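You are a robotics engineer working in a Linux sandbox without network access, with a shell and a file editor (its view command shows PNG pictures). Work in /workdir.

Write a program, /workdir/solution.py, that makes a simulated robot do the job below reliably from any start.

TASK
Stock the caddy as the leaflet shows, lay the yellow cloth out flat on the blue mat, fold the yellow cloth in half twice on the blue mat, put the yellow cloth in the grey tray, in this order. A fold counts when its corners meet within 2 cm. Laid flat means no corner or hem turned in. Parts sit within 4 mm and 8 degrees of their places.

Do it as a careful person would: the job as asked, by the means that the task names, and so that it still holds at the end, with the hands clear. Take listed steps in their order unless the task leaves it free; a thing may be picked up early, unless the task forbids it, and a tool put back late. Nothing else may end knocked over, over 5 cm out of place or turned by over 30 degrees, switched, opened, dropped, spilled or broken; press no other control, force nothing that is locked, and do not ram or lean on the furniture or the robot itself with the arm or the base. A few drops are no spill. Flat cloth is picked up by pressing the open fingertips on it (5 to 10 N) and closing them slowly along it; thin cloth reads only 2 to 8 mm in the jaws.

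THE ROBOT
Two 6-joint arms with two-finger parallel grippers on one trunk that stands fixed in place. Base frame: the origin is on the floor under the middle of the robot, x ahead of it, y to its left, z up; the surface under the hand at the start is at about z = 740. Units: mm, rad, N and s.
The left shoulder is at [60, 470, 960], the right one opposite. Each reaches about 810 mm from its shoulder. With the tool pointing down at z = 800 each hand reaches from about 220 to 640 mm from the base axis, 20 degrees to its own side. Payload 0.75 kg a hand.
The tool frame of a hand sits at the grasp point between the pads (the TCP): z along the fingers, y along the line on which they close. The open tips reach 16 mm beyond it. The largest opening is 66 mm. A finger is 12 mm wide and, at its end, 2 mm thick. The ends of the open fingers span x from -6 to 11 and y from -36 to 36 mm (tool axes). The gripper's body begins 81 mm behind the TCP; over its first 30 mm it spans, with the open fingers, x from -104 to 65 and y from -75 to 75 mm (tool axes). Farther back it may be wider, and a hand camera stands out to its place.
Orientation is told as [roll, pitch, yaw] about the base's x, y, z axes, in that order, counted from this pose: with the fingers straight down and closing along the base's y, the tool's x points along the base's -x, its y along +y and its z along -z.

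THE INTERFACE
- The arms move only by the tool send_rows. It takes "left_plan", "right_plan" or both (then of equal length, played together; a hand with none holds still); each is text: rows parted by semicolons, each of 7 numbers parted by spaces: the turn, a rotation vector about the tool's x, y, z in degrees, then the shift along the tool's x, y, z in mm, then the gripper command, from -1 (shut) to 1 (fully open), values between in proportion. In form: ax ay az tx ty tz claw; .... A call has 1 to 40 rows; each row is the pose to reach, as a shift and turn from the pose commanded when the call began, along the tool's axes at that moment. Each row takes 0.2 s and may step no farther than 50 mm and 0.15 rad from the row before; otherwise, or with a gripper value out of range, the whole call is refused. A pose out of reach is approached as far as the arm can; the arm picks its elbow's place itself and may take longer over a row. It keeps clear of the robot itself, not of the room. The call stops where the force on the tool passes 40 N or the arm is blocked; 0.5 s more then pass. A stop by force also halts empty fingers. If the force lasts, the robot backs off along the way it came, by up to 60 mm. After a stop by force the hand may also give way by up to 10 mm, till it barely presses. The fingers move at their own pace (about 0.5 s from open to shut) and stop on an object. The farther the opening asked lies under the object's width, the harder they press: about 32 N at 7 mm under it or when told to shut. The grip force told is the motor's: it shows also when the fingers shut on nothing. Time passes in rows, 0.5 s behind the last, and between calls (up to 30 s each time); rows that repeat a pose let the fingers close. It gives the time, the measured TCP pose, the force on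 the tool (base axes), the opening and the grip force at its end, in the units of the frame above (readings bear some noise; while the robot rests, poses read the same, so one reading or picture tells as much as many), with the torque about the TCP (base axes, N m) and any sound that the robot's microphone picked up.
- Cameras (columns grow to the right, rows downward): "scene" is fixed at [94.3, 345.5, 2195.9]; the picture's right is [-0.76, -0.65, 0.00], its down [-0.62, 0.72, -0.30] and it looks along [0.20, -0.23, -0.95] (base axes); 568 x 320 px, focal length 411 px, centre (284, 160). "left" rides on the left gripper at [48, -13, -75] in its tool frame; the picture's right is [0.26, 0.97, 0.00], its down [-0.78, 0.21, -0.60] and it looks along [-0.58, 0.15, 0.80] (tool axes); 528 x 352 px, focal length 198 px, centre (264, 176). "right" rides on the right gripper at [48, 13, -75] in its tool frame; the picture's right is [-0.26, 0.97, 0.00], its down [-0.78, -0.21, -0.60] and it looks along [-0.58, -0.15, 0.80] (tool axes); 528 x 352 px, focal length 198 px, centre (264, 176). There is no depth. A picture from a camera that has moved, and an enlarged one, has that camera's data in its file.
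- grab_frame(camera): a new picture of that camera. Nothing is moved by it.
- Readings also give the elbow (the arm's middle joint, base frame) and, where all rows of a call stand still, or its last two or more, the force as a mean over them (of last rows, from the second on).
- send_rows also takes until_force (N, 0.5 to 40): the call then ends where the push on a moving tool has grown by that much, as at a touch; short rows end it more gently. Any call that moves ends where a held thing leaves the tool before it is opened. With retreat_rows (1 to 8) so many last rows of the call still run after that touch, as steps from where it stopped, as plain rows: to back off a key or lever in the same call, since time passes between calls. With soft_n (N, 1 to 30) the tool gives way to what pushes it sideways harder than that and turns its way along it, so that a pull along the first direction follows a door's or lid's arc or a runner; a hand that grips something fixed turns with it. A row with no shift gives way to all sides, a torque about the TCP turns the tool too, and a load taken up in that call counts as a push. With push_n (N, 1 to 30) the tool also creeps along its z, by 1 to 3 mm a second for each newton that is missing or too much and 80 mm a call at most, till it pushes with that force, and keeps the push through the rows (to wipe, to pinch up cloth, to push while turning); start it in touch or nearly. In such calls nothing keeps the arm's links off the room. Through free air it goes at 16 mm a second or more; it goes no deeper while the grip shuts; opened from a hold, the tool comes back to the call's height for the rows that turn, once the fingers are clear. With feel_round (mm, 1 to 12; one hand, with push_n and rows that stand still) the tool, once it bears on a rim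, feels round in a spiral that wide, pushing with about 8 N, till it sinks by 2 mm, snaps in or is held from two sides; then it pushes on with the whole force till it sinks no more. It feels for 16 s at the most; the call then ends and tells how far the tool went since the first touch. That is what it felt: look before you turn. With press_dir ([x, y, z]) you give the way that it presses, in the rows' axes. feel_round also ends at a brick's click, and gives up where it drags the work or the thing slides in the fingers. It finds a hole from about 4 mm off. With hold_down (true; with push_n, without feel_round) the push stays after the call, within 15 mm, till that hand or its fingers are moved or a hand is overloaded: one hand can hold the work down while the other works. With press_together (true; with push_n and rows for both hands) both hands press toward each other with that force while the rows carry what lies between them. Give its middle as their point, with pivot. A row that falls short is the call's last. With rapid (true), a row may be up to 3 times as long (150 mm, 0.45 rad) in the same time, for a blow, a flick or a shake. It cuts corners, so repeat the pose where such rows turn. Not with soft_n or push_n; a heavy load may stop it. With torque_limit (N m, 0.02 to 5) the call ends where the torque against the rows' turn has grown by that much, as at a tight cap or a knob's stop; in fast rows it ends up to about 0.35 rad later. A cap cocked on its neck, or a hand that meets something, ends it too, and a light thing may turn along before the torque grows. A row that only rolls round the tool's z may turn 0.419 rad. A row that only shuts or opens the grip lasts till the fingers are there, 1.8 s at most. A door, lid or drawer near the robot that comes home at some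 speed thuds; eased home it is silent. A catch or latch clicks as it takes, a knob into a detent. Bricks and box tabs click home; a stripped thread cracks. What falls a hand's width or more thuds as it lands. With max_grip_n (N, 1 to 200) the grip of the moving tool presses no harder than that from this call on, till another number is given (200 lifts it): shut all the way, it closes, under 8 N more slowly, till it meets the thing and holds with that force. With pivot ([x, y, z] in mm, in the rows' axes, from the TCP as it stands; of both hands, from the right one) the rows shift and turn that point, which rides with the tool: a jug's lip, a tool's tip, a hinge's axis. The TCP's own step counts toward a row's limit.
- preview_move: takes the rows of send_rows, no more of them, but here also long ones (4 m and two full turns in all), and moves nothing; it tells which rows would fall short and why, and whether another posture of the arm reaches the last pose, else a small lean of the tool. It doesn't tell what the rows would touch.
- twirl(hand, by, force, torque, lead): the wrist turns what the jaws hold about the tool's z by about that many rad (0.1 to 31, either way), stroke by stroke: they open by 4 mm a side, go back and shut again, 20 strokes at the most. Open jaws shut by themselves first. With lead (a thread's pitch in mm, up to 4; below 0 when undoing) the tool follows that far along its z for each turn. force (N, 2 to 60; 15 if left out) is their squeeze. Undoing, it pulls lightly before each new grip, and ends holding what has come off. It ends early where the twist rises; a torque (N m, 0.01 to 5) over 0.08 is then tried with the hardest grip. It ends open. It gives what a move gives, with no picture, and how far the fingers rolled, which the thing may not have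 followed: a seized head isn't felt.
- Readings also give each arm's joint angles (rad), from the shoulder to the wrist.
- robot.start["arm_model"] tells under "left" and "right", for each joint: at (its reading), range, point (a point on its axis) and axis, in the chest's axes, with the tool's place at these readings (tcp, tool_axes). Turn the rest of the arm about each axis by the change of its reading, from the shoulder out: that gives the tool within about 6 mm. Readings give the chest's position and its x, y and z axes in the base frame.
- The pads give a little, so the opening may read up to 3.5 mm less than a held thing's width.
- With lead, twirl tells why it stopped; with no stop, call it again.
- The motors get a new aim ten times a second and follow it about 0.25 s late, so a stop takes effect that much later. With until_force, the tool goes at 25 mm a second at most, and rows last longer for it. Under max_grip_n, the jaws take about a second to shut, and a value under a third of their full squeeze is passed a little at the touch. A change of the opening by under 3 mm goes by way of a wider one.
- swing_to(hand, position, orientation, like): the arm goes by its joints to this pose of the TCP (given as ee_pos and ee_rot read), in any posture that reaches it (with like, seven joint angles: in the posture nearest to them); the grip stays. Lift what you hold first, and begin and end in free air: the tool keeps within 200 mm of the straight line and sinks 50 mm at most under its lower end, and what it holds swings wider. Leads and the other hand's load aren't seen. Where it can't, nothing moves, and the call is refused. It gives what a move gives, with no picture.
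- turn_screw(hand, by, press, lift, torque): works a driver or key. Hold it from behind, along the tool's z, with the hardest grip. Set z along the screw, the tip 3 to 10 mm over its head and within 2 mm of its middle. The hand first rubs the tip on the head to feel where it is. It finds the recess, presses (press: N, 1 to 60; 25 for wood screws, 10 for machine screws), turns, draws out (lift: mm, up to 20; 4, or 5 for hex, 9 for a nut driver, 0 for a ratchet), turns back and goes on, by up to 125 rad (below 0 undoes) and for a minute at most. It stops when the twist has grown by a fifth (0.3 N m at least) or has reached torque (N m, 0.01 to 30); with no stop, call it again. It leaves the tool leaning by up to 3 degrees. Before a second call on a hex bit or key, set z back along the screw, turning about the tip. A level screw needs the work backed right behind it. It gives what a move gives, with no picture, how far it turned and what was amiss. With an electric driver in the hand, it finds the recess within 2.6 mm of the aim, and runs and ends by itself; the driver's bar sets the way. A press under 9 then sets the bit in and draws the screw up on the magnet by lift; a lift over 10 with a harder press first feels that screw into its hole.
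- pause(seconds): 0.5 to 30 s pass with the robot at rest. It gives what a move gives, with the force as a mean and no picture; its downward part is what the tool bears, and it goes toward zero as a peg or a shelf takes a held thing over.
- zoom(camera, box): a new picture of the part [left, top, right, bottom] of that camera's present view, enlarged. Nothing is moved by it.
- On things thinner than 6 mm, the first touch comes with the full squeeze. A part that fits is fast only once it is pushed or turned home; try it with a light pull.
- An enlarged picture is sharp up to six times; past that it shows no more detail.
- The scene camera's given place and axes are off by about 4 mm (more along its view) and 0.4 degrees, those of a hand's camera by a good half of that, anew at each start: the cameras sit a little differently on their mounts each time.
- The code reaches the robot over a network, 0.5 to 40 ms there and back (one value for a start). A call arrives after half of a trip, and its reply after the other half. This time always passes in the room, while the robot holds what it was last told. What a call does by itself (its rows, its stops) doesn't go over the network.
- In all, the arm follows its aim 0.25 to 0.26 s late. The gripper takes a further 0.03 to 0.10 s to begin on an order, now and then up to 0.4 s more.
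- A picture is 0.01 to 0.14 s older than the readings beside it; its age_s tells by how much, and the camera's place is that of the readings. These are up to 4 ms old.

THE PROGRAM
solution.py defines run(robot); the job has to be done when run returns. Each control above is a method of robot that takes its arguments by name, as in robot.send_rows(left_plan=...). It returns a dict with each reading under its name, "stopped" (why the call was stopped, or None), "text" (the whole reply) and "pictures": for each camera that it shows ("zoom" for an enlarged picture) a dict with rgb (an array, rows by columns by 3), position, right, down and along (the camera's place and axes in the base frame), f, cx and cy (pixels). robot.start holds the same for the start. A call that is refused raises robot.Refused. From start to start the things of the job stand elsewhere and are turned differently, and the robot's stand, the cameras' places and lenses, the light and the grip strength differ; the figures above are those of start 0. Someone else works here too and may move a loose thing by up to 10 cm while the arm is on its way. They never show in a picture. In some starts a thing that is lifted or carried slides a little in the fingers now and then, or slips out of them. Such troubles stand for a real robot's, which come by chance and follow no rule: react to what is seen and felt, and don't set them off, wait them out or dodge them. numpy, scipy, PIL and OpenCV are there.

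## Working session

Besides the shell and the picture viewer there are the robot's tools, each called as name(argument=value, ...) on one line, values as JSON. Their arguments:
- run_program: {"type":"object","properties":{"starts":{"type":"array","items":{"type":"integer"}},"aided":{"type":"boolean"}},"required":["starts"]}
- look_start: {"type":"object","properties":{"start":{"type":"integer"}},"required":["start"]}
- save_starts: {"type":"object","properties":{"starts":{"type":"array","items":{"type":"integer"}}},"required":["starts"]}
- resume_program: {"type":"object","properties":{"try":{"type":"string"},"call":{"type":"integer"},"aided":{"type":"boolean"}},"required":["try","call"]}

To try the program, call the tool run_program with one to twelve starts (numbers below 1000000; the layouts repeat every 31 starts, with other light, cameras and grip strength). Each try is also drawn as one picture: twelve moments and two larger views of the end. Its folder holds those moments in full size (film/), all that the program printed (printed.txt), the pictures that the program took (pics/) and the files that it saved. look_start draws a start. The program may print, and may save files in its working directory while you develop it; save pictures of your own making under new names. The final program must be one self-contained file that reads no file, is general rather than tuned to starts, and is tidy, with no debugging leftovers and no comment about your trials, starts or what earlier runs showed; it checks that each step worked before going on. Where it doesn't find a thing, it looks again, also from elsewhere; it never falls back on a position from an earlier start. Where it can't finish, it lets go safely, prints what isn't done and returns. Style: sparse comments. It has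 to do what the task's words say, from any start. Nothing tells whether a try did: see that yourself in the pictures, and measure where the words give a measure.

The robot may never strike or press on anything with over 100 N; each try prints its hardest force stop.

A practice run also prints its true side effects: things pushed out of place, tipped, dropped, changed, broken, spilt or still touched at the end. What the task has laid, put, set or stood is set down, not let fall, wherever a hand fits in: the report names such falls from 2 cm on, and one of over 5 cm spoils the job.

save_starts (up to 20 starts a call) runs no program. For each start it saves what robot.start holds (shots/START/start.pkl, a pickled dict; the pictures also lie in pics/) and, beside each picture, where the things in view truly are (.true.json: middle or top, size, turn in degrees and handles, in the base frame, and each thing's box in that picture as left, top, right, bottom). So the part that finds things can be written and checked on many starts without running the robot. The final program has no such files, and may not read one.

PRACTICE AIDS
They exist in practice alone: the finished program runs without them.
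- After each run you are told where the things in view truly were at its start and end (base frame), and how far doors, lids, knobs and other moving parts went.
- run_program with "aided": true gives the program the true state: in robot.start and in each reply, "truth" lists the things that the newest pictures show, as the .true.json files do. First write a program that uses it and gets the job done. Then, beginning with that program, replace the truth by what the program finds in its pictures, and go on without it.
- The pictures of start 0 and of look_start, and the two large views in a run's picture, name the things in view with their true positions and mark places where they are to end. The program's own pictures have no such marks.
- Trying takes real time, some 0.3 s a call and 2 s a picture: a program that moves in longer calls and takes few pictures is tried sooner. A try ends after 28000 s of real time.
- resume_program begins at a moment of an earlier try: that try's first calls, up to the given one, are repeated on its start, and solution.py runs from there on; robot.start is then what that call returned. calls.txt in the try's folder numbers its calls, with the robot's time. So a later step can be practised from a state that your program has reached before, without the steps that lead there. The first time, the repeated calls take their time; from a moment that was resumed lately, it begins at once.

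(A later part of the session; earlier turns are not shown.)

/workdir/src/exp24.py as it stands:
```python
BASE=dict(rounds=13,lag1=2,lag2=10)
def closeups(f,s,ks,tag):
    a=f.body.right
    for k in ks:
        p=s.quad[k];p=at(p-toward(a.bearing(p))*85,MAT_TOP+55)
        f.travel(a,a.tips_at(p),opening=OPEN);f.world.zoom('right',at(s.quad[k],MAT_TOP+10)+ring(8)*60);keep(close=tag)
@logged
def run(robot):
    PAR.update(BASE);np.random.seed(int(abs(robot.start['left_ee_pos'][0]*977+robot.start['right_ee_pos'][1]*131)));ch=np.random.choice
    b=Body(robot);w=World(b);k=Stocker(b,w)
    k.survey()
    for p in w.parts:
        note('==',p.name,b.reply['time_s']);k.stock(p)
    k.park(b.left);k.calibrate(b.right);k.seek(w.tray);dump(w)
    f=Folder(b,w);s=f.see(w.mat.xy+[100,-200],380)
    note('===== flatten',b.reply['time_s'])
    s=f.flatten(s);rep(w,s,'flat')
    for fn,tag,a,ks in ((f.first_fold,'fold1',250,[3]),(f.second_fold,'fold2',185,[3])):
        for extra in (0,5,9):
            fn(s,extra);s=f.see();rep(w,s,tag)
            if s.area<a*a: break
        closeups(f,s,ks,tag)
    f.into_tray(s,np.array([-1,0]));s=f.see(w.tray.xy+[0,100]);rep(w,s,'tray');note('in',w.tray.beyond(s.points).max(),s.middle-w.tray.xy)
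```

```bash
cd /workdir; cat dg.py g1.py cl.py
```

```text
# dg.py NNN [f|1|2]: digest
import sys,glob,re,numpy as np
def ops(r):
    o=''
    for l in open(r+'/notes.txt'):
        l=re.sub(r'^\[\d+\] ','',l)
        if l.startswith('flaw'):
            v=[float(x) for x in re.findall(r'-?[\d.]+',l)]
            if v[0]<70: o+=' r%d[%s]'%(v[0],' '.join('%d'%x for x in v[5:9]))
        elif l.startswith('DO'): o+=' '+l.split()[1]
        elif l.startswith(('MISSED','PUT','STOPPED')): o+=' '+'_'.join(l.split()[:2-(l[0]!='P')])
        elif l.startswith('====='):
            t=l.split()[1]
            if t=='flatten': o+=' >';continue
            v=[float(x) for x in re.findall(r'-?[\d.]+',l.split('3d')[1])]
            o+=' |%s'%t+('' if t=='flat' else ' %d/%d'%((max(v[:4]),max(v[4:8])) if t!='fold1' else (sorted(v[:4])[1],sorted(v[4:8])[1])))
    return o
for r in sorted(glob.glob('runs/%s*'%sys.argv[1])):
    if 'f' in sys.argv[2]: print(r.split('start')[1],ops(r))
    N=[re.sub(r'^\[\d+\] ','',l) for l in open(r+'/notes.txt')]
    for fold in '12':
        if fold not in sys.argv[2]: continue
        for e in [i for i,l in enumerate(N) if l.startswith('===== fold'+fold)]:
            b=max(i for i in range(e) if N[i].startswith('====='));S=[(l.split(' tips')[0],np.array(eval(l.split('tips')[1].split('C')[0])),np.array(eval(l.split(' C ')[1]))) for l in N[b:e] if ' tips ' in l]
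            E=[k for k,s in enumerate(S) if s[0]=='end']
            if not E: continue
            t,C=S[E[0]][1:];U=S[0]
            if fold=='1':
                held=[np.linalg.norm(U[2]-p,axis=1).argmin() for p in U[1]];low=sorted(set(range(4))-set(held),key=lambda k:C[k,0])
                print(r.split('start')[1],'F1 tip',[(t[j]-C[low[j]])[:2].tolist() for j in (0,1)],*[' '.join('%d,%d,%d'%(*(s[2][held[j]]-s[2][low[j]])[:2],s[2][held[j],2]-742) for j in (0,1))+' >' for s in S[E[0]+1:]],'Bz',S[-1][2][low,2]-742)
            else:
                o=np.argsort(U[2][:,0]);near,far=sorted(o[:2]),sorted(o[2:])
                f1=max(i for i in range(b) if N[i].startswith('up tips') and not N[i+1].startswith('gaps'));l=N[f1];T=[np.linalg.norm(np.array(eval(l.split(' C ')[1]))-p,axis=1).argmin() for p in eval(l.split('tips')[1].split('C')[0])]
                near.sort(key=lambda k:k not in T);far.sort(key=lambda k:k in T);K=[far[1]]+near
                print(r.split('start')[1],'F2 tip',(t[1]-C[far[0]])[:2],'drag',(C-U[2])[far[0],:2],*[' '.join('%d,%d,%d'%(*(s[2][k]-s[2][far[0]])[:2],s[2][k,2]-742) for k in K[s is not S[-1]:])+' >' for s in S[E[0]+1:]])
import sys,glob,re,numpy as np
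def S(l): return np.array(eval(l.split('tips')[1].split('C')[0])),np.array(eval(l.split(' C ')[1]))
for r in sorted(glob.glob('runs/%s*'%sys.argv[1])):
    N=[re.sub(r'^\[\d+\] ','',l) for l in open(r+'/notes.txt')]
    U=[i for i,l in enumerate(N) if l.startswith('up tips')]
    if not U: continue
    i=U[0];t,C=S(N[i]);h=[np.linalg.norm(C-p,axis=1).argmin() for p in t]
    e=[j for j in range(i,len(N)) if N[j].startswith('end tips')][0];te,Ce=S(N[e]);g=[l for l in N[:i] if l.startswith('nipped')][-1].split(']')[0][8:]
    tl,Cl=S([l for l in N[e:] if l.startswith('let go')][0]);z0=re.findall(r'\[\s*(-?\d+)\s+(-?\d+)\s+(\d+)\]',[l for l in N[:i] if l.startswith('cloth')][-1])
    hist=[]
    for j in range(i):
        if N[j].startswith('DO hem'): op=N[j].split()[1][3:] or 'N'
        if N[j].startswith('let go'): a,b=S(N[j]);hist.append(op+''.join(str(np.linalg.norm(b-p,axis=1).argmin()) for p in a))
    print(r.split('start')[1],hist,'held',[int(k) for k in h],'z0',[int(z0[k][2])-742 for k in h],'gap',g,'up',(C[h]-t).tolist(),'end',(Ce[h]-te).tolist(),'go',(Cl[h]-te).tolist())
    print('      tray',*[l.split(' tips')[0]+str((S(l)[1]-S(l)[1][S(N[U[-1]])[1][:,2].argmin()]).tolist()).replace(' ','') for l in N[U[-1]:] if ' tips ' in l])
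# cl.py cols size runs : close-ups kept with keep(close=tag)
from dev import *
import sys
ims=[];S=int(sys.argv[2])
for d in sorted(sum([glob.glob('runs/'+a+'*') for a in sys.argv[3:]],[])):
    L=runlog(d)
    for i,l in enumerate(L):
        if 'close' in l.get('extra',{}):
            p=load(l['file'])['rgb'];p=cv2.resize(p,(S,int(S*p.shape[0]/p.shape[1])),interpolation=cv2.INTER_AREA);t=l['extra']['close']
            cv2.putText(p,d[-2:]+':%d '%(i+1)+(t if isinstance(t,str) else ''),(3,16),0,.5,(255,0,0),2);ims.append(p)
save('v/a.png',tile(ims,int(sys.argv[1])))
```

```bash
cd /workdir && cat src/vision.py
```

```text
# ---------------------------------------------------------------- pictures

BENCH, MAT, DARK, PALE, RED, BLUE, YELLOW, BROWN, GREEN, OTHER = (1 << k for k in range(10))
ANY = 1023
GROUND = BENCH | MAT


def colour_classes(rgb):
    logs = np.log(rgb + 8)
    a, b = logs[..., 0] - logs[..., 1], logs[..., 2] - logs[..., 1]
    light = rgb.mean(-1)
    grey = (abs(a - .01) < .19) & (abs(b + .04) < .2)
    rules = [(light < 22, DARK), (a > .78 - .35 * np.minimum(b + .3, 0), RED),
             ((a > np.maximum(.25, -.45 * b)) & (b > -1.1), BROWN),
             ((a > -.1) & (b < -.42), YELLOW), ((a < -.3) & (b < -.41), GREEN),
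             ((a < -.39) & (b > .2), BLUE), ((a < .05) & (b > .16), MAT),
             ((a < -.18), BENCH), (grey & (light < 98), DARK), (grey, PALE)]
    return np.select([r for r, _ in rules], [c for _, c in rules], OTHER).astype(np.uint16)


class View:
    """A picture with its colours balanced and classed; what the robot hides has class 0."""

    def __init__(self, world, camera, picture):
        self.world, self.arm = world, world.body.arms.get(camera)
        self.f, self.centre = picture['f'], np.array([picture['cx'], picture['cy']])
        self.told = camera_pose(picture)
        if self.arm:
            self.q = self.arm.joints(self.told @ inv(self.arm.mount))
        rgb = cv2.GaussianBlur(np.asarray(picture['rgb'], np.float32), (0, 0), .7)
        r, g, b = rgb.transpose(2, 0, 1)
        samples = [((g > 1.3 * r) & (g < 1.95 * r) & (g > 1.04 * b) & (b > 1.06 * r), (78, 120, 98)),
                   ((b > 1.3 * g) & (b < 2 * g) & (g > r) & (g < 1.5 * r) & (b > 50), (69, 82, 128))]
        seen, colour = max(samples, key=lambda s: s[0].sum())
        if seen.sum() > 3000:
            world.gains[camera] = np.float32(colour / np.median(rgb[seen], 0))
        self.rgb = rgb * world.gains.get(camera, 1)
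        self.size = np.array(rgb.shape[1::-1])
        self.colours = colour_classes(self.rgb)
        self.classes = self.colours * ~self.robot_mask()

    def robot_mask(self):
        mask = np.zeros(self.rgb.shape[:2], np.uint8)
        into = inv(self.pose())
        for arm in self.world.body.arms.values():
            pieces = arm.shape(arm.tool, arm.gap)[:4 if arm is self.arm else None]
            for piece in pieces:
                X = apply(into, piece)
                if (X[:, 2] > 8).sum() > 2:
                    cv2.fillConvexPoly(mask, cv2.convexHull(np.int32(self.pixels(X[X[:, 2] > 8]))), 1)
        spread = int(self.f * (.03 if self.arm else .01))
        near = cv2.dilate(mask, np.ones((2 * spread + 1,) * 2, np.uint8))
        dark = cv2.dilate(np.uint8(self.colours & (DARK | PALE | OTHER) > 0) * near, np.ones((5, 5), np.uint8))
        return dark > 0

    def pose(self, x=None):
        x = self.world.x if x is None else x
        if not self.arm:
            return self.told @ nudge(x[SCENE])
        error = x[ARM[self.arm.side]]
        return self.arm.true_pose(self.q, error) @ self.arm.camera_on_tool(error)

    def pixels(self, X):
        return X[..., :2] / np.maximum(X[..., 2:], 1) * self.f + self.centre - .5

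    def project(self, X):
        return self.pixels(apply(inv(self.pose()), X))

    def on_plane(self, uv, z):
        C = self.pose()
        d = (np.asarray(uv, float) + .5 - self.centre) / self.f
        d = d @ C[:3, :2].T + C[:3, 2]
        return C[:3, 3] + d * ((z - C[2, 3]) / np.minimum(d[..., 2:], -1e-3))

    def read(self, image, uv):
        """The image at these pixels, 0 outside it."""
        flat = np.clip(uv, -9, 9000).astype(np.float32).reshape(-1, 2)
        rows = np.resize(flat, (-(-len(flat) // 4096), 4096, 2))
        out = cv2.remap(image, rows, None, cv2.INTER_LINEAR if image.dtype == np.float32 else cv2.INTER_NEAREST)
        return out.reshape(-1, *image.shape[2:])[:len(flat)].reshape(uv.shape[:-1] + image.shape[2:])

    def find_edges(self, uv, normal, reach, inner, outer, lenience):
        """How far along each normal the picture has an edge, at best from an inner to an outer class."""
        s = np.arange(-np.ceil(reach.max()) - 3, np.ceil(reach.max()) + 3.1, .5)
        line = uv[:, None] + s[:, None] * normal[:, None]
        rgb, classes = self.read(self.rgb, line), self.read(self.classes, line)
        fits = (classes[:, :-10] & inner[:, None] > 0) & (classes[:, 10:] & outer[:, None] > 0)
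        step = rgb[:, 6:-4] - rgb[:, 4:-6]
        shade = (outer == DARK)[:, None]
        strength = np.where(shade, np.maximum(-step.sum(-1), 0) / 1.7, norm(step))
        fits &= np.where(shade, rgb[:, 10:].sum(-1) < .88 * rgb[:, :-10].sum(-1), classes[:, :-10] != classes[:, 10:])
        s = s[5:-5]
        rated = strength * np.maximum(fits, lenience) * (abs(s) <= reach[:, None]) * (1 - .3 * abs(s) / reach[:, None])
        best = rated.argmax(1)
        near = np.clip(best[:, None] + np.arange(-3, 4), 0, len(s) - 1)
        weights = np.take_along_axis(strength, near, 1) ** 2 + 1e-9
        return (weights * s[near]).sum(1) / weights.sum(1), rated.max(1) > 3.5


# ---------------------------------------------------------------- things

def ring(count):
    return np.c_[toward(np.arange(count) * 2 * np.pi / count).T, np.zeros(count)]


def outline(half, spacing):
    """Points on a rectangle's sides and their outward normals."""
    points, normals = [], []
    for out in ring(4).round():
        side = np.cross(UP, out)
        length = abs(side[:2]) @ half - 5
        for t in np.linspace(-length, length, int(2 * length / spacing) + 2):
            points.append(out * at(half, 0) + t * side)
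            normals.append(out)
    return np.array(points), np.array(normals)


def edge_set(X, out, inner, outer, along=None):
    along = np.cross(UP, out) if along is None else along
    return [np.broadcast_to(v, np.shape(X)) for v in (X, along, out)] + \
        [np.broadcast_to(v, len(X)) for v in (inner, outer)]


class Thing:
    """A rigid thing whose frame lies in the middle of its foot."""
    yaws = np.zeros(1)
    grid, least, enough, lenience = 6., .55, 50, 0.
    slack = (6, 6, .01, 1e-4, 1e-4, .05)

    def __init__(self, name):
        self.name = name
        self.base = self.slot = self.world = self.holder = None
        self.stocked = False

    def local(self, x=None):
        return self.base @ nudge((self.world.x if x is None else x)[self.slot])

    @property
    def pose(self):
        return self.holder.tool @ self.local() if self.holder else self.local()

    @property
    def xy(self):
        return self.pose[:2, 3]

    @property
    def yaw(self):
        return heading(self.pose[:, 0])

    def bonus(self, view, place):
        return 0.

    def hides(self, eye, X):
        return np.zeros(len(X), bool)


class Slab(Thing):
    def __init__(self, name, size, colour, around, period):
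        super().__init__(name)
        self.half, self.height = np.array(size[:2]) / 2, size[2]
        self.colour, self.around, self.radius = colour, around, norm(self.half)
        self.yaws = np.arange(-period / 2, period / 2, np.pi / 36)

    def probes(self):
        X, out = outline(self.half, self.half[0] / 2.5)
        top = self.height * UP
        return [(np.vstack([top, X - 7 * out + top, X[::3] / 2 + top]), self.colour),
                (X + 9 * out + top, ANY & ~self.colour)]

    def hull(self, margin=0.):
        x, y = self.half + margin
        return block((0, -x, x, -y, y), (self.height, -x, x, -y, y), (4, 4, 2))

    def edges(self, eye):
        X, out = outline(self.half, self.half[0] / 22)
        X[:, 2] = np.where(((eye - X) * out).sum(1) > 0, 0, self.height)
        return [edge_set(X, out, self.colour, self.around)]

    def beyond(self, xy):
        """How far these points lie outside the outline; below 0 within it."""
        return (abs((xy - self.xy) @ self.pose[:2, :2]) - self.half).max(-1)

    def distance(self, X):
        d = np.c_[abs(X[:, :2]) - self.half, X[:, 2] - self.height]
        return norm(np.maximum(d, 0)) + np.minimum(d.max(1), 0)


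class Mat(Slab):
    slack = (18, 18, .01, 1e-4, 1e-4, .07)

    def __init__(self):
        super().__init__('blue mat', (390, 390, 2), MAT, BENCH, np.pi / 2)


class Tray(Slab):
    FLOOR = 4.

    def __init__(self):
        super().__init__('grey tray', (215, 215, 20), PALE, GROUND, np.pi / 2)

    def distance(self, X):
        hollow = np.minimum((self.half - 3 - abs(X[:, :2])).min(1), X[:, 2] - self.FLOOR)
        return np.maximum(super().distance(X), hollow)


class Caddy(Slab):
    FLOOR = 6.
    slack = (6, 6, 1, .008, .008, .06)

    def __init__(self, parts):
        super().__init__('caddy', (190, 124, 34), DARK, GROUND, 2 * np.pi)
        self.parts = parts

    def probes(self):
        (top, colour), (around, _) = super().probes()
        return [(top, ANY & ~GROUND if self.parts[0].stocked else colour), (around, ANY & ~DARK)]

    def bonus(self, view, place):
        light, signs = view.rgb.mean(-1) * (view.classes & (DARK | PALE) > 0), []
        for p in self.parts:
            if p.stocked:
                axis = at(p.hole, 0) + np.outer(np.linspace(45, p.levels[1], 6), UP)
                signs.append(view.read(view.classes, place(axis)) & p.colour > 0)
            else:
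                top, hole = (view.read(light, place(at(p.hole, self.height) + ring(6) * (p.bore + d))) for d in (5, -5))
                signs.append(np.clip(3 * (top - hole) / (top + 1), -1, 1) * (top > 0) * (hole > 0))
        return np.hstack(signs).mean(-1)

    def edges(self, eye):
        return super().edges(eye) + [edge_set(at(p.hole, self.height) + ring(32) * p.bore, -ring(32), DARK | PALE, DARK)
                                     for p in self.parts if not p.stocked]

    def hides(self, eye, X):
        t = (self.height - eye[2]) / np.minimum(X[:, 2] - eye[2], -1)
        return (X[:, 2] < self.height - 1) & (abs(eye[:2] + t[:, None] * (X - eye)[:, :2]) < self.half).all(1)

    def seat(self, part):
        return apply(self.pose, at(part.hole, self.FLOOR))


class Leaflet(Thing):
    """A card folded like a tent; its x axis points from the printed side to the back."""
    HALF, HEIGHT = np.array([96., 210.]), 265.
    yaws = np.arange(-.5, .51, .05)
    grid, radius = 8., 231.

    def face(self, across, up):
        return np.array([[self.HALF[0] * (z / self.HEIGHT - 1), y, z] for z in up for y in across])

    def probes(self):
        across = np.linspace(-200, 200, 7)
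        return [(np.vstack([self.face([0], [8]), self.face(across, [8]), self.face([-203, 203], [40, 80, 120])]), PALE),
                (np.vstack([self.face(across, [0]) - [9, 0, 0], self.face([-222, 222], [3, 25, 50])]), ANY & ~PALE)]

    def distance(self, X):
        slope = unit([self.HEIGHT, self.HALF[0]])
        d = np.c_[(abs(X[:, 0]) - self.HALF[0]) * slope[0] + X[:, 2] * slope[1],
                  abs(X[:, 1]) - self.HALF[1], X[:, 2] - self.HEIGHT]
        return norm(np.maximum(d, 0)) + np.minimum(d.max(1), 0) - 8


class Part(Thing):
    """A container, given by its profile of (height, radius), and its hole in the caddy."""
    grid, least, enough, lenience = 3., .3, 20, .45
    slack = (7, 7, .3, .002, .002, 1e-4)

    def __init__(self, name, profile, cap_from, colour, cap_colour, grip_at, hole, bore):
        super().__init__(name)
        self.levels, self.radii = np.array(profile, float).T
        self.radius, self.height = self.radii[0], self.levels[-1]
        self.cap_from, self.colour, self.cap_colour = cap_from, colour, cap_colour
        self.grip_at, self.hole, self.bore = grip_at, np.array(hole, float), bore

    def radius_at(self, z):
        return np.interp(z, self.levels, self.radii)

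    def probes(self):
        r, heights = self.radius, self.levels[1] * np.array([.14, .3, .92])
        return [(np.array([[r * np.cos(a), r * np.sin(a), z] for z in heights for a in (0, -.5, .5)]), self.colour),
                (np.array([[0, s * (r + 7), z] for z in heights for s in (-1, 1)] + [[r + 8, 0, 0]]), ANY & ~self.colour),
                (np.array([[0, s * self.radii[-1] / 2, self.height - 5] for s in (-1, 0, 1)]), self.cap_colour)]

    def hull(self, margin=0.):
        return np.vstack([ring(8) * (self.radius + margin) + z * UP
                          for z in np.linspace(-margin, self.height + margin, 4)])

    def crosses(self, eye, X, before):
        """Whether the sight lines to X meet the part, before X or anywhere."""
        d = X - eye
        middle = (at((0, 0), self.height / 2) - eye) @ d.T / norm(d) ** 2
        t = middle[:, None] + np.linspace(-.6, .6, 101) * self.height / norm(d)[:, None]
        P = eye + t[..., None] * d[:, None]
        inside = (P[..., 2] > 0) & (P[..., 2] < self.height) & (norm(P[..., :2]) < self.radius_at(P[..., 2]))
        return (inside & ((t < 1) | (not before))).any(1)

    def hides(self, eye, X):
        return self.crosses(eye, X, True)

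    def edges(self, eye):
        sets = []
        z = np.arange(2, self.height - 1, 3.)
        r = self.radius_at(z)
        straight = abs(self.radius_at(z + 1.5) - self.radius_at(z - 1.5)) < .05
        z, r = z[straight], r[straight]
        for side in (-1, 1):
            out = np.c_[toward(heading(eye) + side * np.arccos(np.minimum(r / norm(eye[:2]), 1))).T, 0 * z]
            sets.append((out * r[:, None] + np.outer(z, UP), out, 0 * out + UP))
        for z, r in zip(self.levels, self.radii):
            out = ring(48 if z == 0 else 28)
            sets.append((out * r + z * UP, out, np.cross(UP, out)))
        X, out, along = (np.vstack(v) for v in zip(*sets))
        on = ~self.crosses(eye, X + .6 * out, False)
        colour = np.where(X[:, 2] > self.cap_from, self.cap_colour, self.colour)
        sets = [edge_set(X[on], out[on], colour[on], ANY & ~colour[on], along[on])]
        if not self.colour & self.cap_colour:
            out = ring(28)
            X = out * self.radius_at(self.cap_from + .2) + self.cap_from * UP
            on = (unit(eye - X) * out).sum(1) > .15
            sets.append(edge_set(X[on], UP, self.colour, self.cap_colour, np.cross(UP, out[on])))
        return sets

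    def distance(self, X):
        d = np.stack([norm(X[:, :2])[:, None] - self.radii[1:], X[:, 2:] - self.levels[1:]], -1)
        return (norm(np.maximum(d, 0)) + np.minimum(d.max(-1), 0)).min(1)


def leaflet_parts():
    """The parts in the leaflet's order."""
    return [
        Part('alcohol dispenser', [(0, 26), (69, 26), (78, 17), (84, 17), (98, 21)], 78, PALE, PALE | DARK, 60, (-60, 26.4), 26.6),
        Part('flux remover can', [(0, 21), (98, 21.2), (120, 20.8), (125, 15.5)], 98, RED, DARK, 84, (7, 28), 21.6),
        Part('lacquer bottle', [(0, 19), (66, 19), (74, 13.3), (92, 13.3)], 74, BLUE, PALE, 60, (66, 28), 19.6),
        Part('swab tube', [(0, 16.5), (91, 16.5), (91.1, 17.2), (104, 17)], 91, YELLOW, PALE, 78, (-60, -36.6), 17.1),
        Part('flux bottle', [(0, 13.5), (64, 13.5), (73, 7.5), (88, 7.5), (100, 2.5)], 73, BROWN, DARK, 58, (7, -35), 14.1),
        Part('solder tube', [(0, 10.5), (68, 10.5), (68.1, 11.2), (80, 11)], 68, GREEN, PALE | DARK, 60, (66, -35), 11.1)]


# ---------------------------------------------------------------- what stands where

SCENE, SHAKE = slice(0, 6), slice(6, 12)
ARM = {'left': slice(12, 33), 'right': slice(33, 54)}
ARM_SPREAD = [.02, .012, .012, .045, .035, .05] + [4] * 3 + [.005] * 3 + [.004] * 3 + [1.8] * 3 + [.004] * 3
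PLINTH = 181., 850.
WORK_AREA = (200, 900), (-640, 680)


class World:
    """One Kalman filter over the places of things and the errors of arms and cameras."""

    def __init__(self, body):
        self.body, self.gains = body, {}
        self.parts = leaflet_parts()
        self.caddy = Caddy(self.parts)
        self.mat = Mat()
        self.tray = Tray()
        self.leaflet = Leaflet('leaflet')
        self.things = [self.mat, self.tray, self.leaflet, self.caddy] + self.parts
        self.x = np.zeros(54 + 6 * len(self.things))
        self.P = np.eye(len(self.x))
        self.forget(SCENE, [4, 4, 8, .007, .007, .007])
        for k, thing in enumerate(self.things):
            thing.world, thing.slot = self, slice(54 + 6 * k, 60 + 6 * k)
        for side, arm in body.arms.items():
            arm.error = self.x[ARM[side]]
            self.forget(ARM[side], ARM_SPREAD)
            self.tie_fingertips(arm)

    def forget(self, slot, spread):
        self.x[slot] = self.P[slot, :] = self.P[:, slot] = 0
        self.loosen(slot, spread)

    def loosen(self, slot, spread):
        self.P[slot, slot] += np.diag(np.square(spread))

    def put(self, thing, T, spread=None, holder=None):
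        thing.base, thing.holder = T, holder
        self.forget(thing.slot, thing.slack if spread is None else spread)

    def tie_fingertips(self, arm):
        """However the joints err, the fingertips lie within some millimetres of their reading."""
        slot = ARM[arm.side]
        q = arm.joints(arm.pointing(at((420, arm.shoulder[1] / 3), TABLE + 100)))
        H = np.array([arm.true_pose(q, e)[:3, 3] - arm.forward(q)[:3, 3] for e in np.eye(21) * 1e-4]).T / 1e-4
        P = self.P[slot, slot]
        P -= P @ H.T @ np.linalg.solve(H @ P @ H.T + 25 * np.eye(3), H @ P)

    def look(self, camera):
        return View(self, camera, self.body.robot.grab_frame(camera=camera)['pictures'][camera])

    def zoom(self, camera, points):
        """An enlarged picture that holds these points."""
        arm, whole = self.body.arms.get(camera), self.body.robot.start['pictures'][camera]
        C = arm.tool @ arm.camera_on_tool() if arm else camera_pose(whole) @ nudge(self.x[SCENE])
        size = np.array(whole['rgb'].shape[1::-1])
        X = apply(inv(C), points)
        uv = np.clip(X[:, :2] / np.maximum(X[:, 2:], 1) * whole['f'] + size / 2, 0, size)
        half = size / 2 * max((np.ptp(uv, axis=0) / size).max(), 1 / 6)
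        if half[0] > .45 * size[0]:
            return self.look(camera)
        middle = np.clip((uv.min(0) + uv.max(0)) / 2, half, size - half)
        box = [int(round(v)) for v in (*(middle - half), *(middle + half))]
        return View(self, camera, self.body.robot.zoom(camera=camera, box=box)['pictures']['zoom'])

    def ground(self, xy):
        for slab, top in ((self.tray, TABLE + Tray.FLOOR), (self.mat, MAT_TOP)):
            if slab.base is not None and slab.beyond(xy) < 0:
                return top
        return TABLE

    def rate(self, thing, views, xy, yaw):
        """How well the thing, standing at each of these places, explains the views."""
        groups = thing.probes()
        hits, shown = np.zeros((2, len(groups), len(xy)))
        bonus = 0.
        for view in views:
            angle = heading((view.pose()[:2, 3] - xy).T) if isinstance(thing, Part) else yaw
            c, s = np.cos(angle)[:, None], np.sin(angle)[:, None]

            def place(X):
                return view.project(np.stack([xy[:, :1] + c * X[:, 0] - s * X[:, 1],
                                              xy[:, 1:] + s * X[:, 0] + c * X[:, 1], TABLE + X[:, 2] + 0 * c], -1))
            weight = np.minimum(norm(np.ptp(place(groups[0][0][::3]), axis=1)) / 14, 1) ** 2
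            for k, (X, colour) in enumerate(groups):
                classes = view.read(view.classes, place(X))
                hits[k] += weight * (classes & colour > 0).mean(1)
                shown[k] += weight * (classes > 0).mean(1)
            bonus = bonus + thing.bonus(view, place)
        share = hits / (shown + .08)
        share[2:] = .5 + .5 * share[2:]
        return share.prod(0) * (1 + bonus / (shown[0] + .08))

    def gone(self, thing, views):
        """Whether the views show bare bench where the thing stood."""
        X = apply(thing.pose, thing.hull() * [.6, .6, .8])
        classes = np.hstack([view.read(view.classes, view.project(X)) for view in views])
        return (classes & GROUND > 0).sum() > .35 * (classes > 0).sum() + 2

    def search(self, thing, views, near=None, within=150.):
        """Put the thing where the views show it best; False if they do not show it."""
        xy = np.stack(np.meshgrid(*[np.arange(*r, thing.grid) for r in WORK_AREA]), -1).reshape(-1, 2)
        if near is not None:
            xy = xy[norm(xy - near) < within]
        if isinstance(thing, Slab):
            xy = xy[xy[:, 0] > PLINTH[0] + thing.half.min()]
        if isinstance(thing, (Part, Caddy)):
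            xy = xy[norm(xy - self.body.left.shoulder[:2]) < 830]
        for other in self.things[1:3]:
            if other.base is not None and other is not thing:
                xy = xy[other.distance(apply(inv(other.pose), np.c_[xy, np.full(len(xy), TABLE)])) > 0]
        X, colour = thing.probes()[0]
        if not isinstance(thing, Leaflet):
            X = X[::3] * UP if isinstance(thing, Part) else ring(8) * (thing.half.min() - 12) + X[0]
        X = np.c_[xy, np.full(len(xy), TABLE)][:, None] + X[:9]
        classes = np.hstack([view.read(view.classes, view.project(X)) for view in views])
        xy = xy[(classes & colour > 0).sum(1) > (.6 if isinstance(thing, Slab) else .25) * (classes > 0).sum(1) + .5]
        if not len(xy):
            return False
        scores = np.array([self.rate(thing, views, xy, np.full(len(xy), yaw)) for yaw in thing.yaws])
        turn, spot = np.unravel_index(scores.argmax(), scores.shape)
        note('search', thing.name, xy[spot], np.degrees(thing.yaws[turn]), scores.max(), len(xy))
        if scores.max() < thing.least:
            return False
        z = self.ground(xy[spot]) if isinstance(thing, Part) else TABLE
        self.put(thing, pose(at(xy[spot], z), rot(0, 0, thing.yaws[turn])))
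        return True

    def seen_from(self, view, thing, x):
        """The thing's pose in the camera's frame under the state x."""
        T = thing.local(x)
        if thing.holder is view.arm is not None:
            return inv(view.arm.camera_on_tool(x[ARM[view.arm.side]])) @ T
        return inv(view.pose(x) @ nudge(x[SHAKE])) @ T

    def visible_edges(self, view, thing, T):
        eye = inv(T)[:3, 3]
        X, along, out, inner, outer = (np.concatenate(v) for v in zip(*thing.edges(eye)))
        uv = view.pixels(apply(T, X))
        normal = unit((view.pixels(apply(T, X + .1 * along)) - uv)[:, ::-1] * [1, -1])
        normal *= np.sign(((view.pixels(apply(T, X + .1 * out)) - uv) * normal).sum(1))[:, None]
        shown = (view.read(view.classes, uv + 3 * normal) > 0) & (view.read(view.classes, uv - 3 * normal) > 0)
        shown &= apply(T, X)[:, 2] > 20
        for other in [self.caddy] + self.parts:
            if other is not thing and other.base is not None:
                into = inv(other.pose) @ thing.pose
                shown &= ~other.hides(apply(into, eye), apply(into, X))
        return X[shown], uv[shown], normal[shown], inner[shown], outer[shown]

    def fit(self, view, thing, least=.5):
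        """Match the thing's edges and learn from them. None if too little of it shows."""
        self.forget(SHAKE, [.25] * 3 + [.0008] * 3)
        x, L = self.x.copy(), np.linalg.cholesky(self.P + 1e-12 * np.eye(len(self.x)))
        used = np.r_[SHAKE, thing.slot, ARM[view.arm.side] if view.arm else SCENE]
        for shrink in (1, .5, .2, 0):
            T = self.seen_from(view, thing, x)
            X, uv, normal, inner, outer = self.visible_edges(view, thing, T)
            if len(X) < thing.enough:
                return None
            H = np.zeros((len(X), len(x)))
            for k in used:
                moved = self.seen_from(view, thing, x + 1e-5 * (np.arange(len(x)) == k))
                H[:, k] = ((view.pixels(apply(moved, X)) - uv) * normal).sum(1) / 1e-5
            A = H @ L
            blur = np.hypot(.6, .3 * view.f / np.median(apply(T, X)[:, 2]))
            reach = np.minimum(2.5 * norm(A), 45) * shrink + 3.5 * blur
            offset, found = view.find_edges(uv, normal, reach, inner, outer, thing.lenience)
            target, miss = offset + H @ (x - self.x), offset
            for scale in np.geomspace(reach.max() / 2, blur, 8):
                weight = found / (1 + (miss / scale / 1.5) ** 2) ** 2 / max(blur, scale / 2) ** 2 * min(1, 40 / len(X))
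                info = np.eye(len(x)) + A.T @ (A * weight[:, None])
                y = np.linalg.solve(info, A.T @ (weight * target))
                miss = target - A @ y
            x = self.x + L @ y
        good = found & (abs(miss) < 2.2 * blur)
        note('fit', thing.name, view.arm.side if view.arm else 'scene', good.sum(), '/', len(X), 'rms', float(np.sqrt(np.mean(miss[good] ** 2))) if good.any() else 0, 'y', norm(y), 'd', (x - self.x)[thing.slot] * [1, 1, 1, 57, 57, 57])
        self.debug = uv + normal * (offset - miss)[:, None], good; snap(view, self, thing.name)  # DEV
        if good.mean() < least or norm(y) > 7:
            return False
        self.x[:] = x
        P = L @ np.linalg.solve(info, L.T)
        self.P = (P + P.T) / 2
        return True

    def clearance(self, X, ignore=()):
        """The least distance from these points to anything that stands on the bench."""
        least = min(60., np.maximum(X[:, 0] - PLINTH[0], X[:, 2] - PLINTH[1]).min())
        for thing in self.things[1:]:
            if thing.base is not None and thing not in ignore and not thing.holder:
                local = apply(inv(thing.pose), X)
                local = local[norm(local[:, :2]) < thing.radius + least]
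                least = thing.distance(local).min(initial=least)
        return least
```

```bash
cd /workdir && cat src/job.py; cat rp.py lib.py t.py
```

```text
# ---------------------------------------------------------------- looking round

HIGH = TABLE + 290


class Worker:
    def __init__(self, body, world):
        self.body, self.world = body, world

    def room(self, arm, T, gap, ignore=()):
        """The least distance of hand, forearm and load, at this pose, from the other things."""
        X = arm.shape(T, gap, 1)
        X += [apply(T @ p.local(), p.hull()) for p in self.world.parts if p.holder is arm and p not in ignore]
        return self.world.clearance(np.vstack(X), ignore)

    def way_to(self, arm, T):
        """Up, across above whatever stands between, and down to T."""
        A = arm.goal
        for z in np.arange(max(min(A[2, 3], T[2, 3]), TABLE + 50), HIGH + 200, 25):
            up, over = (arm.within_reach(shifted(P, max(0, z - P[2, 3]) * UP)) for P in (A, T))
            way = [up] + arm.route(up, over)
            if z > HIGH or all(self.room(arm, P, OPEN) > 16 for P in way[1:-1]):
                return way + [T]
        return arm.route(A, T)

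    def travel_all(self, poses, **options):
        for arm in poses:
            arm.trim *= .5
        self.body.follow({arm: self.way_to(arm, T) for arm, T in poses.items()}, **{'speed': 230., **options})
        for arm in poses:
            if arm.adrift and arm.goal[2, 3] > TABLE + 150:
                self.body.swing(arm, arm.goal)

    def travel(self, arm, T, **options):
        self.travel_all({arm: T}, rest=1, **options)

    def park(self, arm):
        self.travel(arm, arm.pointing(at(arm.shoulder[:2] * [1, 1.35] + [270, 0], HIGH)))

    def find_mat(self):
        mat = self.world.mat
        if not (self.locate(mat, [self.world.look('scene')])
                or any(self.locate(mat, self.sweep(self.body.left, [station])[:1])
                       for station in ((-.9, 500, 0), (-.7, 420, .8), (-1.1, 420, -.8)))):
            raise Failed('the blue mat was not found')

    def calibrate(self, arm):
        """Look at the mat in several postures to learn how arm and camera truly stand."""
        world, views, fitted = self.world, [], 0
        out = toward(arm.bearing(world.mat.xy))
        distance = norm(world.mat.xy - arm.shoulder[:2])
        for back, aside, z, spin, lean in ((90, 110, 300, -1.3, -.1), (170, 0, 400, 0, -.2),
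                                           (90, -110, 300, 1.3, -.1), (260, 0, 220, 0, .25)):
            p = at(arm.shoulder[:2] + out * min(distance - back, 500) + perp(out) * aside, TABLE + z)
            self.travel(arm, arm.pointing(p, arm.bearing(p) + spin, lean), opening=OPEN)
            views.append(world.look(arm.side))
            fitted += bool(world.fit(views[-1], world.mat))
        if fitted < 2:
            raise Failed('the %s hand camera does not find the mat' % arm.side)
        return views

    def sweep(self, arm, stations):
        views = []
        for bearing, distance, spin in stations:
            bearing, spin = np.sign(arm.shoulder[1]) * np.array([bearing, spin])
            p = at(arm.shoulder[:2] + toward(bearing) * distance, HIGH + 20)
            self.travel(arm, arm.pointing(p, bearing + spin))
            views += [self.world.look(arm.side)]
        return views + [self.overview()]

    def overview(self):
        return self.world.zoom('scene', block((TABLE, 230, 800, -120, 640), (TABLE + 120, 230, 800, -120, 640), (2, 2, 2)))

    def locate(self, thing, views, near=None):
        world = self.world
        before = thing.base, world.x.copy(), world.P.copy()
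        if world.search(thing, views, near):
            if isinstance(thing, Leaflet) or any([world.fit(view, thing, .45) for view in views]):
                return True
        thing.base, world.x[:], world.P = before
        return False

    def seek(self, thing):
        """Look for a thing from more and more places."""
        views = []
        for stations in ([(-.9, 470, 0), (-.1, 400, 0)], [(-.5, 560, .9), (-1.1, 300, -.6), (.2, 500, -1)]):
            views += self.sweep(self.body.right if thing is self.world.tray else self.body.left, stations)
            if self.locate(thing, views):
                return views
        raise Failed('the %s was not found' % thing.name)

    def refresh(self, views, *others):
        """Follow whatever has been moved since it was last seen."""
        world = self.world
        for thing in world.things[3:]:
            if thing.base is not None and not (thing.holder or thing.stocked or thing in others) \
                    and world.gone(thing, views):
                note('GONE', thing.name)
                self.locate(thing, views, thing.xy)
        for part in world.parts:
            if part.stocked:
                world.put(part, pose(world.caddy.seat(part)))

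    def survey(self):
        body, world = self.body, self.world
        for arm in body.arms.values():
            body.swing(arm, arm.tool)
        self.park(body.right)
        self.find_mat()
        views = self.calibrate(body.left)
        views = self.sweep(body.left, [(-.5, 520, .3), (0, 480, -.4), (0, 250, -.3)]) + views + [world.look('scene')]
        world.fit(views[-1], world.mat)
        for thing in world.things[1:]:
            if not self.locate(thing, views) and thing is not world.tray:
                self.seek(thing)
        return views  # DEV
from lib import *
import sys
def replay(run,upto=10**9):
    LOG.clear();SNAPS.clear();NOTES.clear()
    r=Replay(run);r.L=r.L[:upto];b=Body(Logged(r));w=World(b);k=Stocker(b,w)
    try:
        k.survey()
        for p in w.parts: k.stock(p)
    except (StopIteration,Failed,AssertionError) as e: print('end',len(LOG),repr(e))
    return b,w,k
if __name__=='__main__':
    ims=[]
    for a in sys.argv[1:]:
        run,*cs=a.split(':');cs=[int(c) for c in cs];replay('runs/'+run,max(cs))
        ims+=[s[2] for s in SNAPS if s[0] in cs]
        for n in NOTES:
            if int(n[1:n.index(']')]) in cs: print(' '.join(n.split())[:110])
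    save('v/a.png',tile(ims,3))
from dev import *
for _f in ('core','vision','job','stock','cloth','fold','logger'):
    if os.path.exists(f'/workdir/src/{_f}.py'): exec(compile(open(f'/workdir/src/{_f}.py').read(),f'/workdir/src/{_f}.py','exec'))
np.set_printoptions(precision=2,suppress=True,linewidth=200)
class Fake:
    Refused=Exception
    def __init__(s,start): s.start=start
PAL={0:(255,0,255),BENCH:(60,120,90),MAT:(60,70,150),DARK:(40,40,40),PALE:(220,220,220),RED:(255,0,0),BLUE:(0,160,255),YELLOW:(255,230,0),BROWN:(150,80,20),GREEN:(0,255,0),OTHER:(255,150,150)}
def paint(c):
    o=np.zeros(c.shape+(3,),np.uint8)
    for k,v in PAL.items(): o[c==k]=v
    return o
def u8(v): return np.clip(v.rgb,0,255).astype(np.uint8)
class Replay:
    """hands back a run's replies whatever is asked"""
    class Refused(Exception): pass
    def __init__(s,run):
        s.L=runlog(run);s.k=0
        if os.path.exists(run+'/start.pkl'):
            s.start=pickle.load(open(run+'/start.pkl','rb'))
            s.start['pictures']={c:load(f'{run}/pics/000_{c}') for c in('scene','left','right')}
        else: s.start=pickle.load(open(f"/workdir/shots/{run.split('start')[-1]}/start.pkl",'rb'))
    def __getattr__(s,n):
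        def f(**k):
            if s.k>=len(s.L): raise StopIteration
            l=s.L[s.k];s.k+=1
            assert (l['call'] in('zoom','grab_frame'))==(n in('zoom','grab_frame')),(s.k,l['call'],n)
            a=dict(l['reply'])
            if 'refused' in a: raise s.Refused(a['refused'])
            if 'file' in l: p=load(l['file']);a['pictures']={'zoom':p,l['args']['camera']:p}
            return a
        return f
def overlay(v,w):
    im=u8(v).copy()
    if hasattr(w,'debug'):
        for (x,y),g in zip(*w.debug): cv2.circle(im,(int(x*16),int(y*16)),14,(0,255,0) if g else (255,0,255),-1,cv2.LINE_AA,4)
    return im
from dry import *
exec(open('src/exp24.py').read());PAR.update(BASE);Folder.unmoved=lambda *a:True
for run,call,fn,a in (('042_start45',5,'first_fold',[0]),('042_start45',26,'second_fold',[0]),('074_start45',52,'into_tray',[np.array([-1,0])]),*[('032_start%d'%s,c,'flatten',[]) for s,c in ((36,210),(44,292))]):
    b,w=dry(run,call,'032_start45' if '45' in run else None);f=Folder(b,w);NOTES.clear();PAR.update(rounds=1,slope=.25)
    s=f.see()
    try: getattr(f,fn)(s,*a)
    except Failed: pass
    print('---',run,fn,*[n[:130] for n in NOTES if any(k in n for k in('plan','corners','flaw'))],sep='\n')
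```

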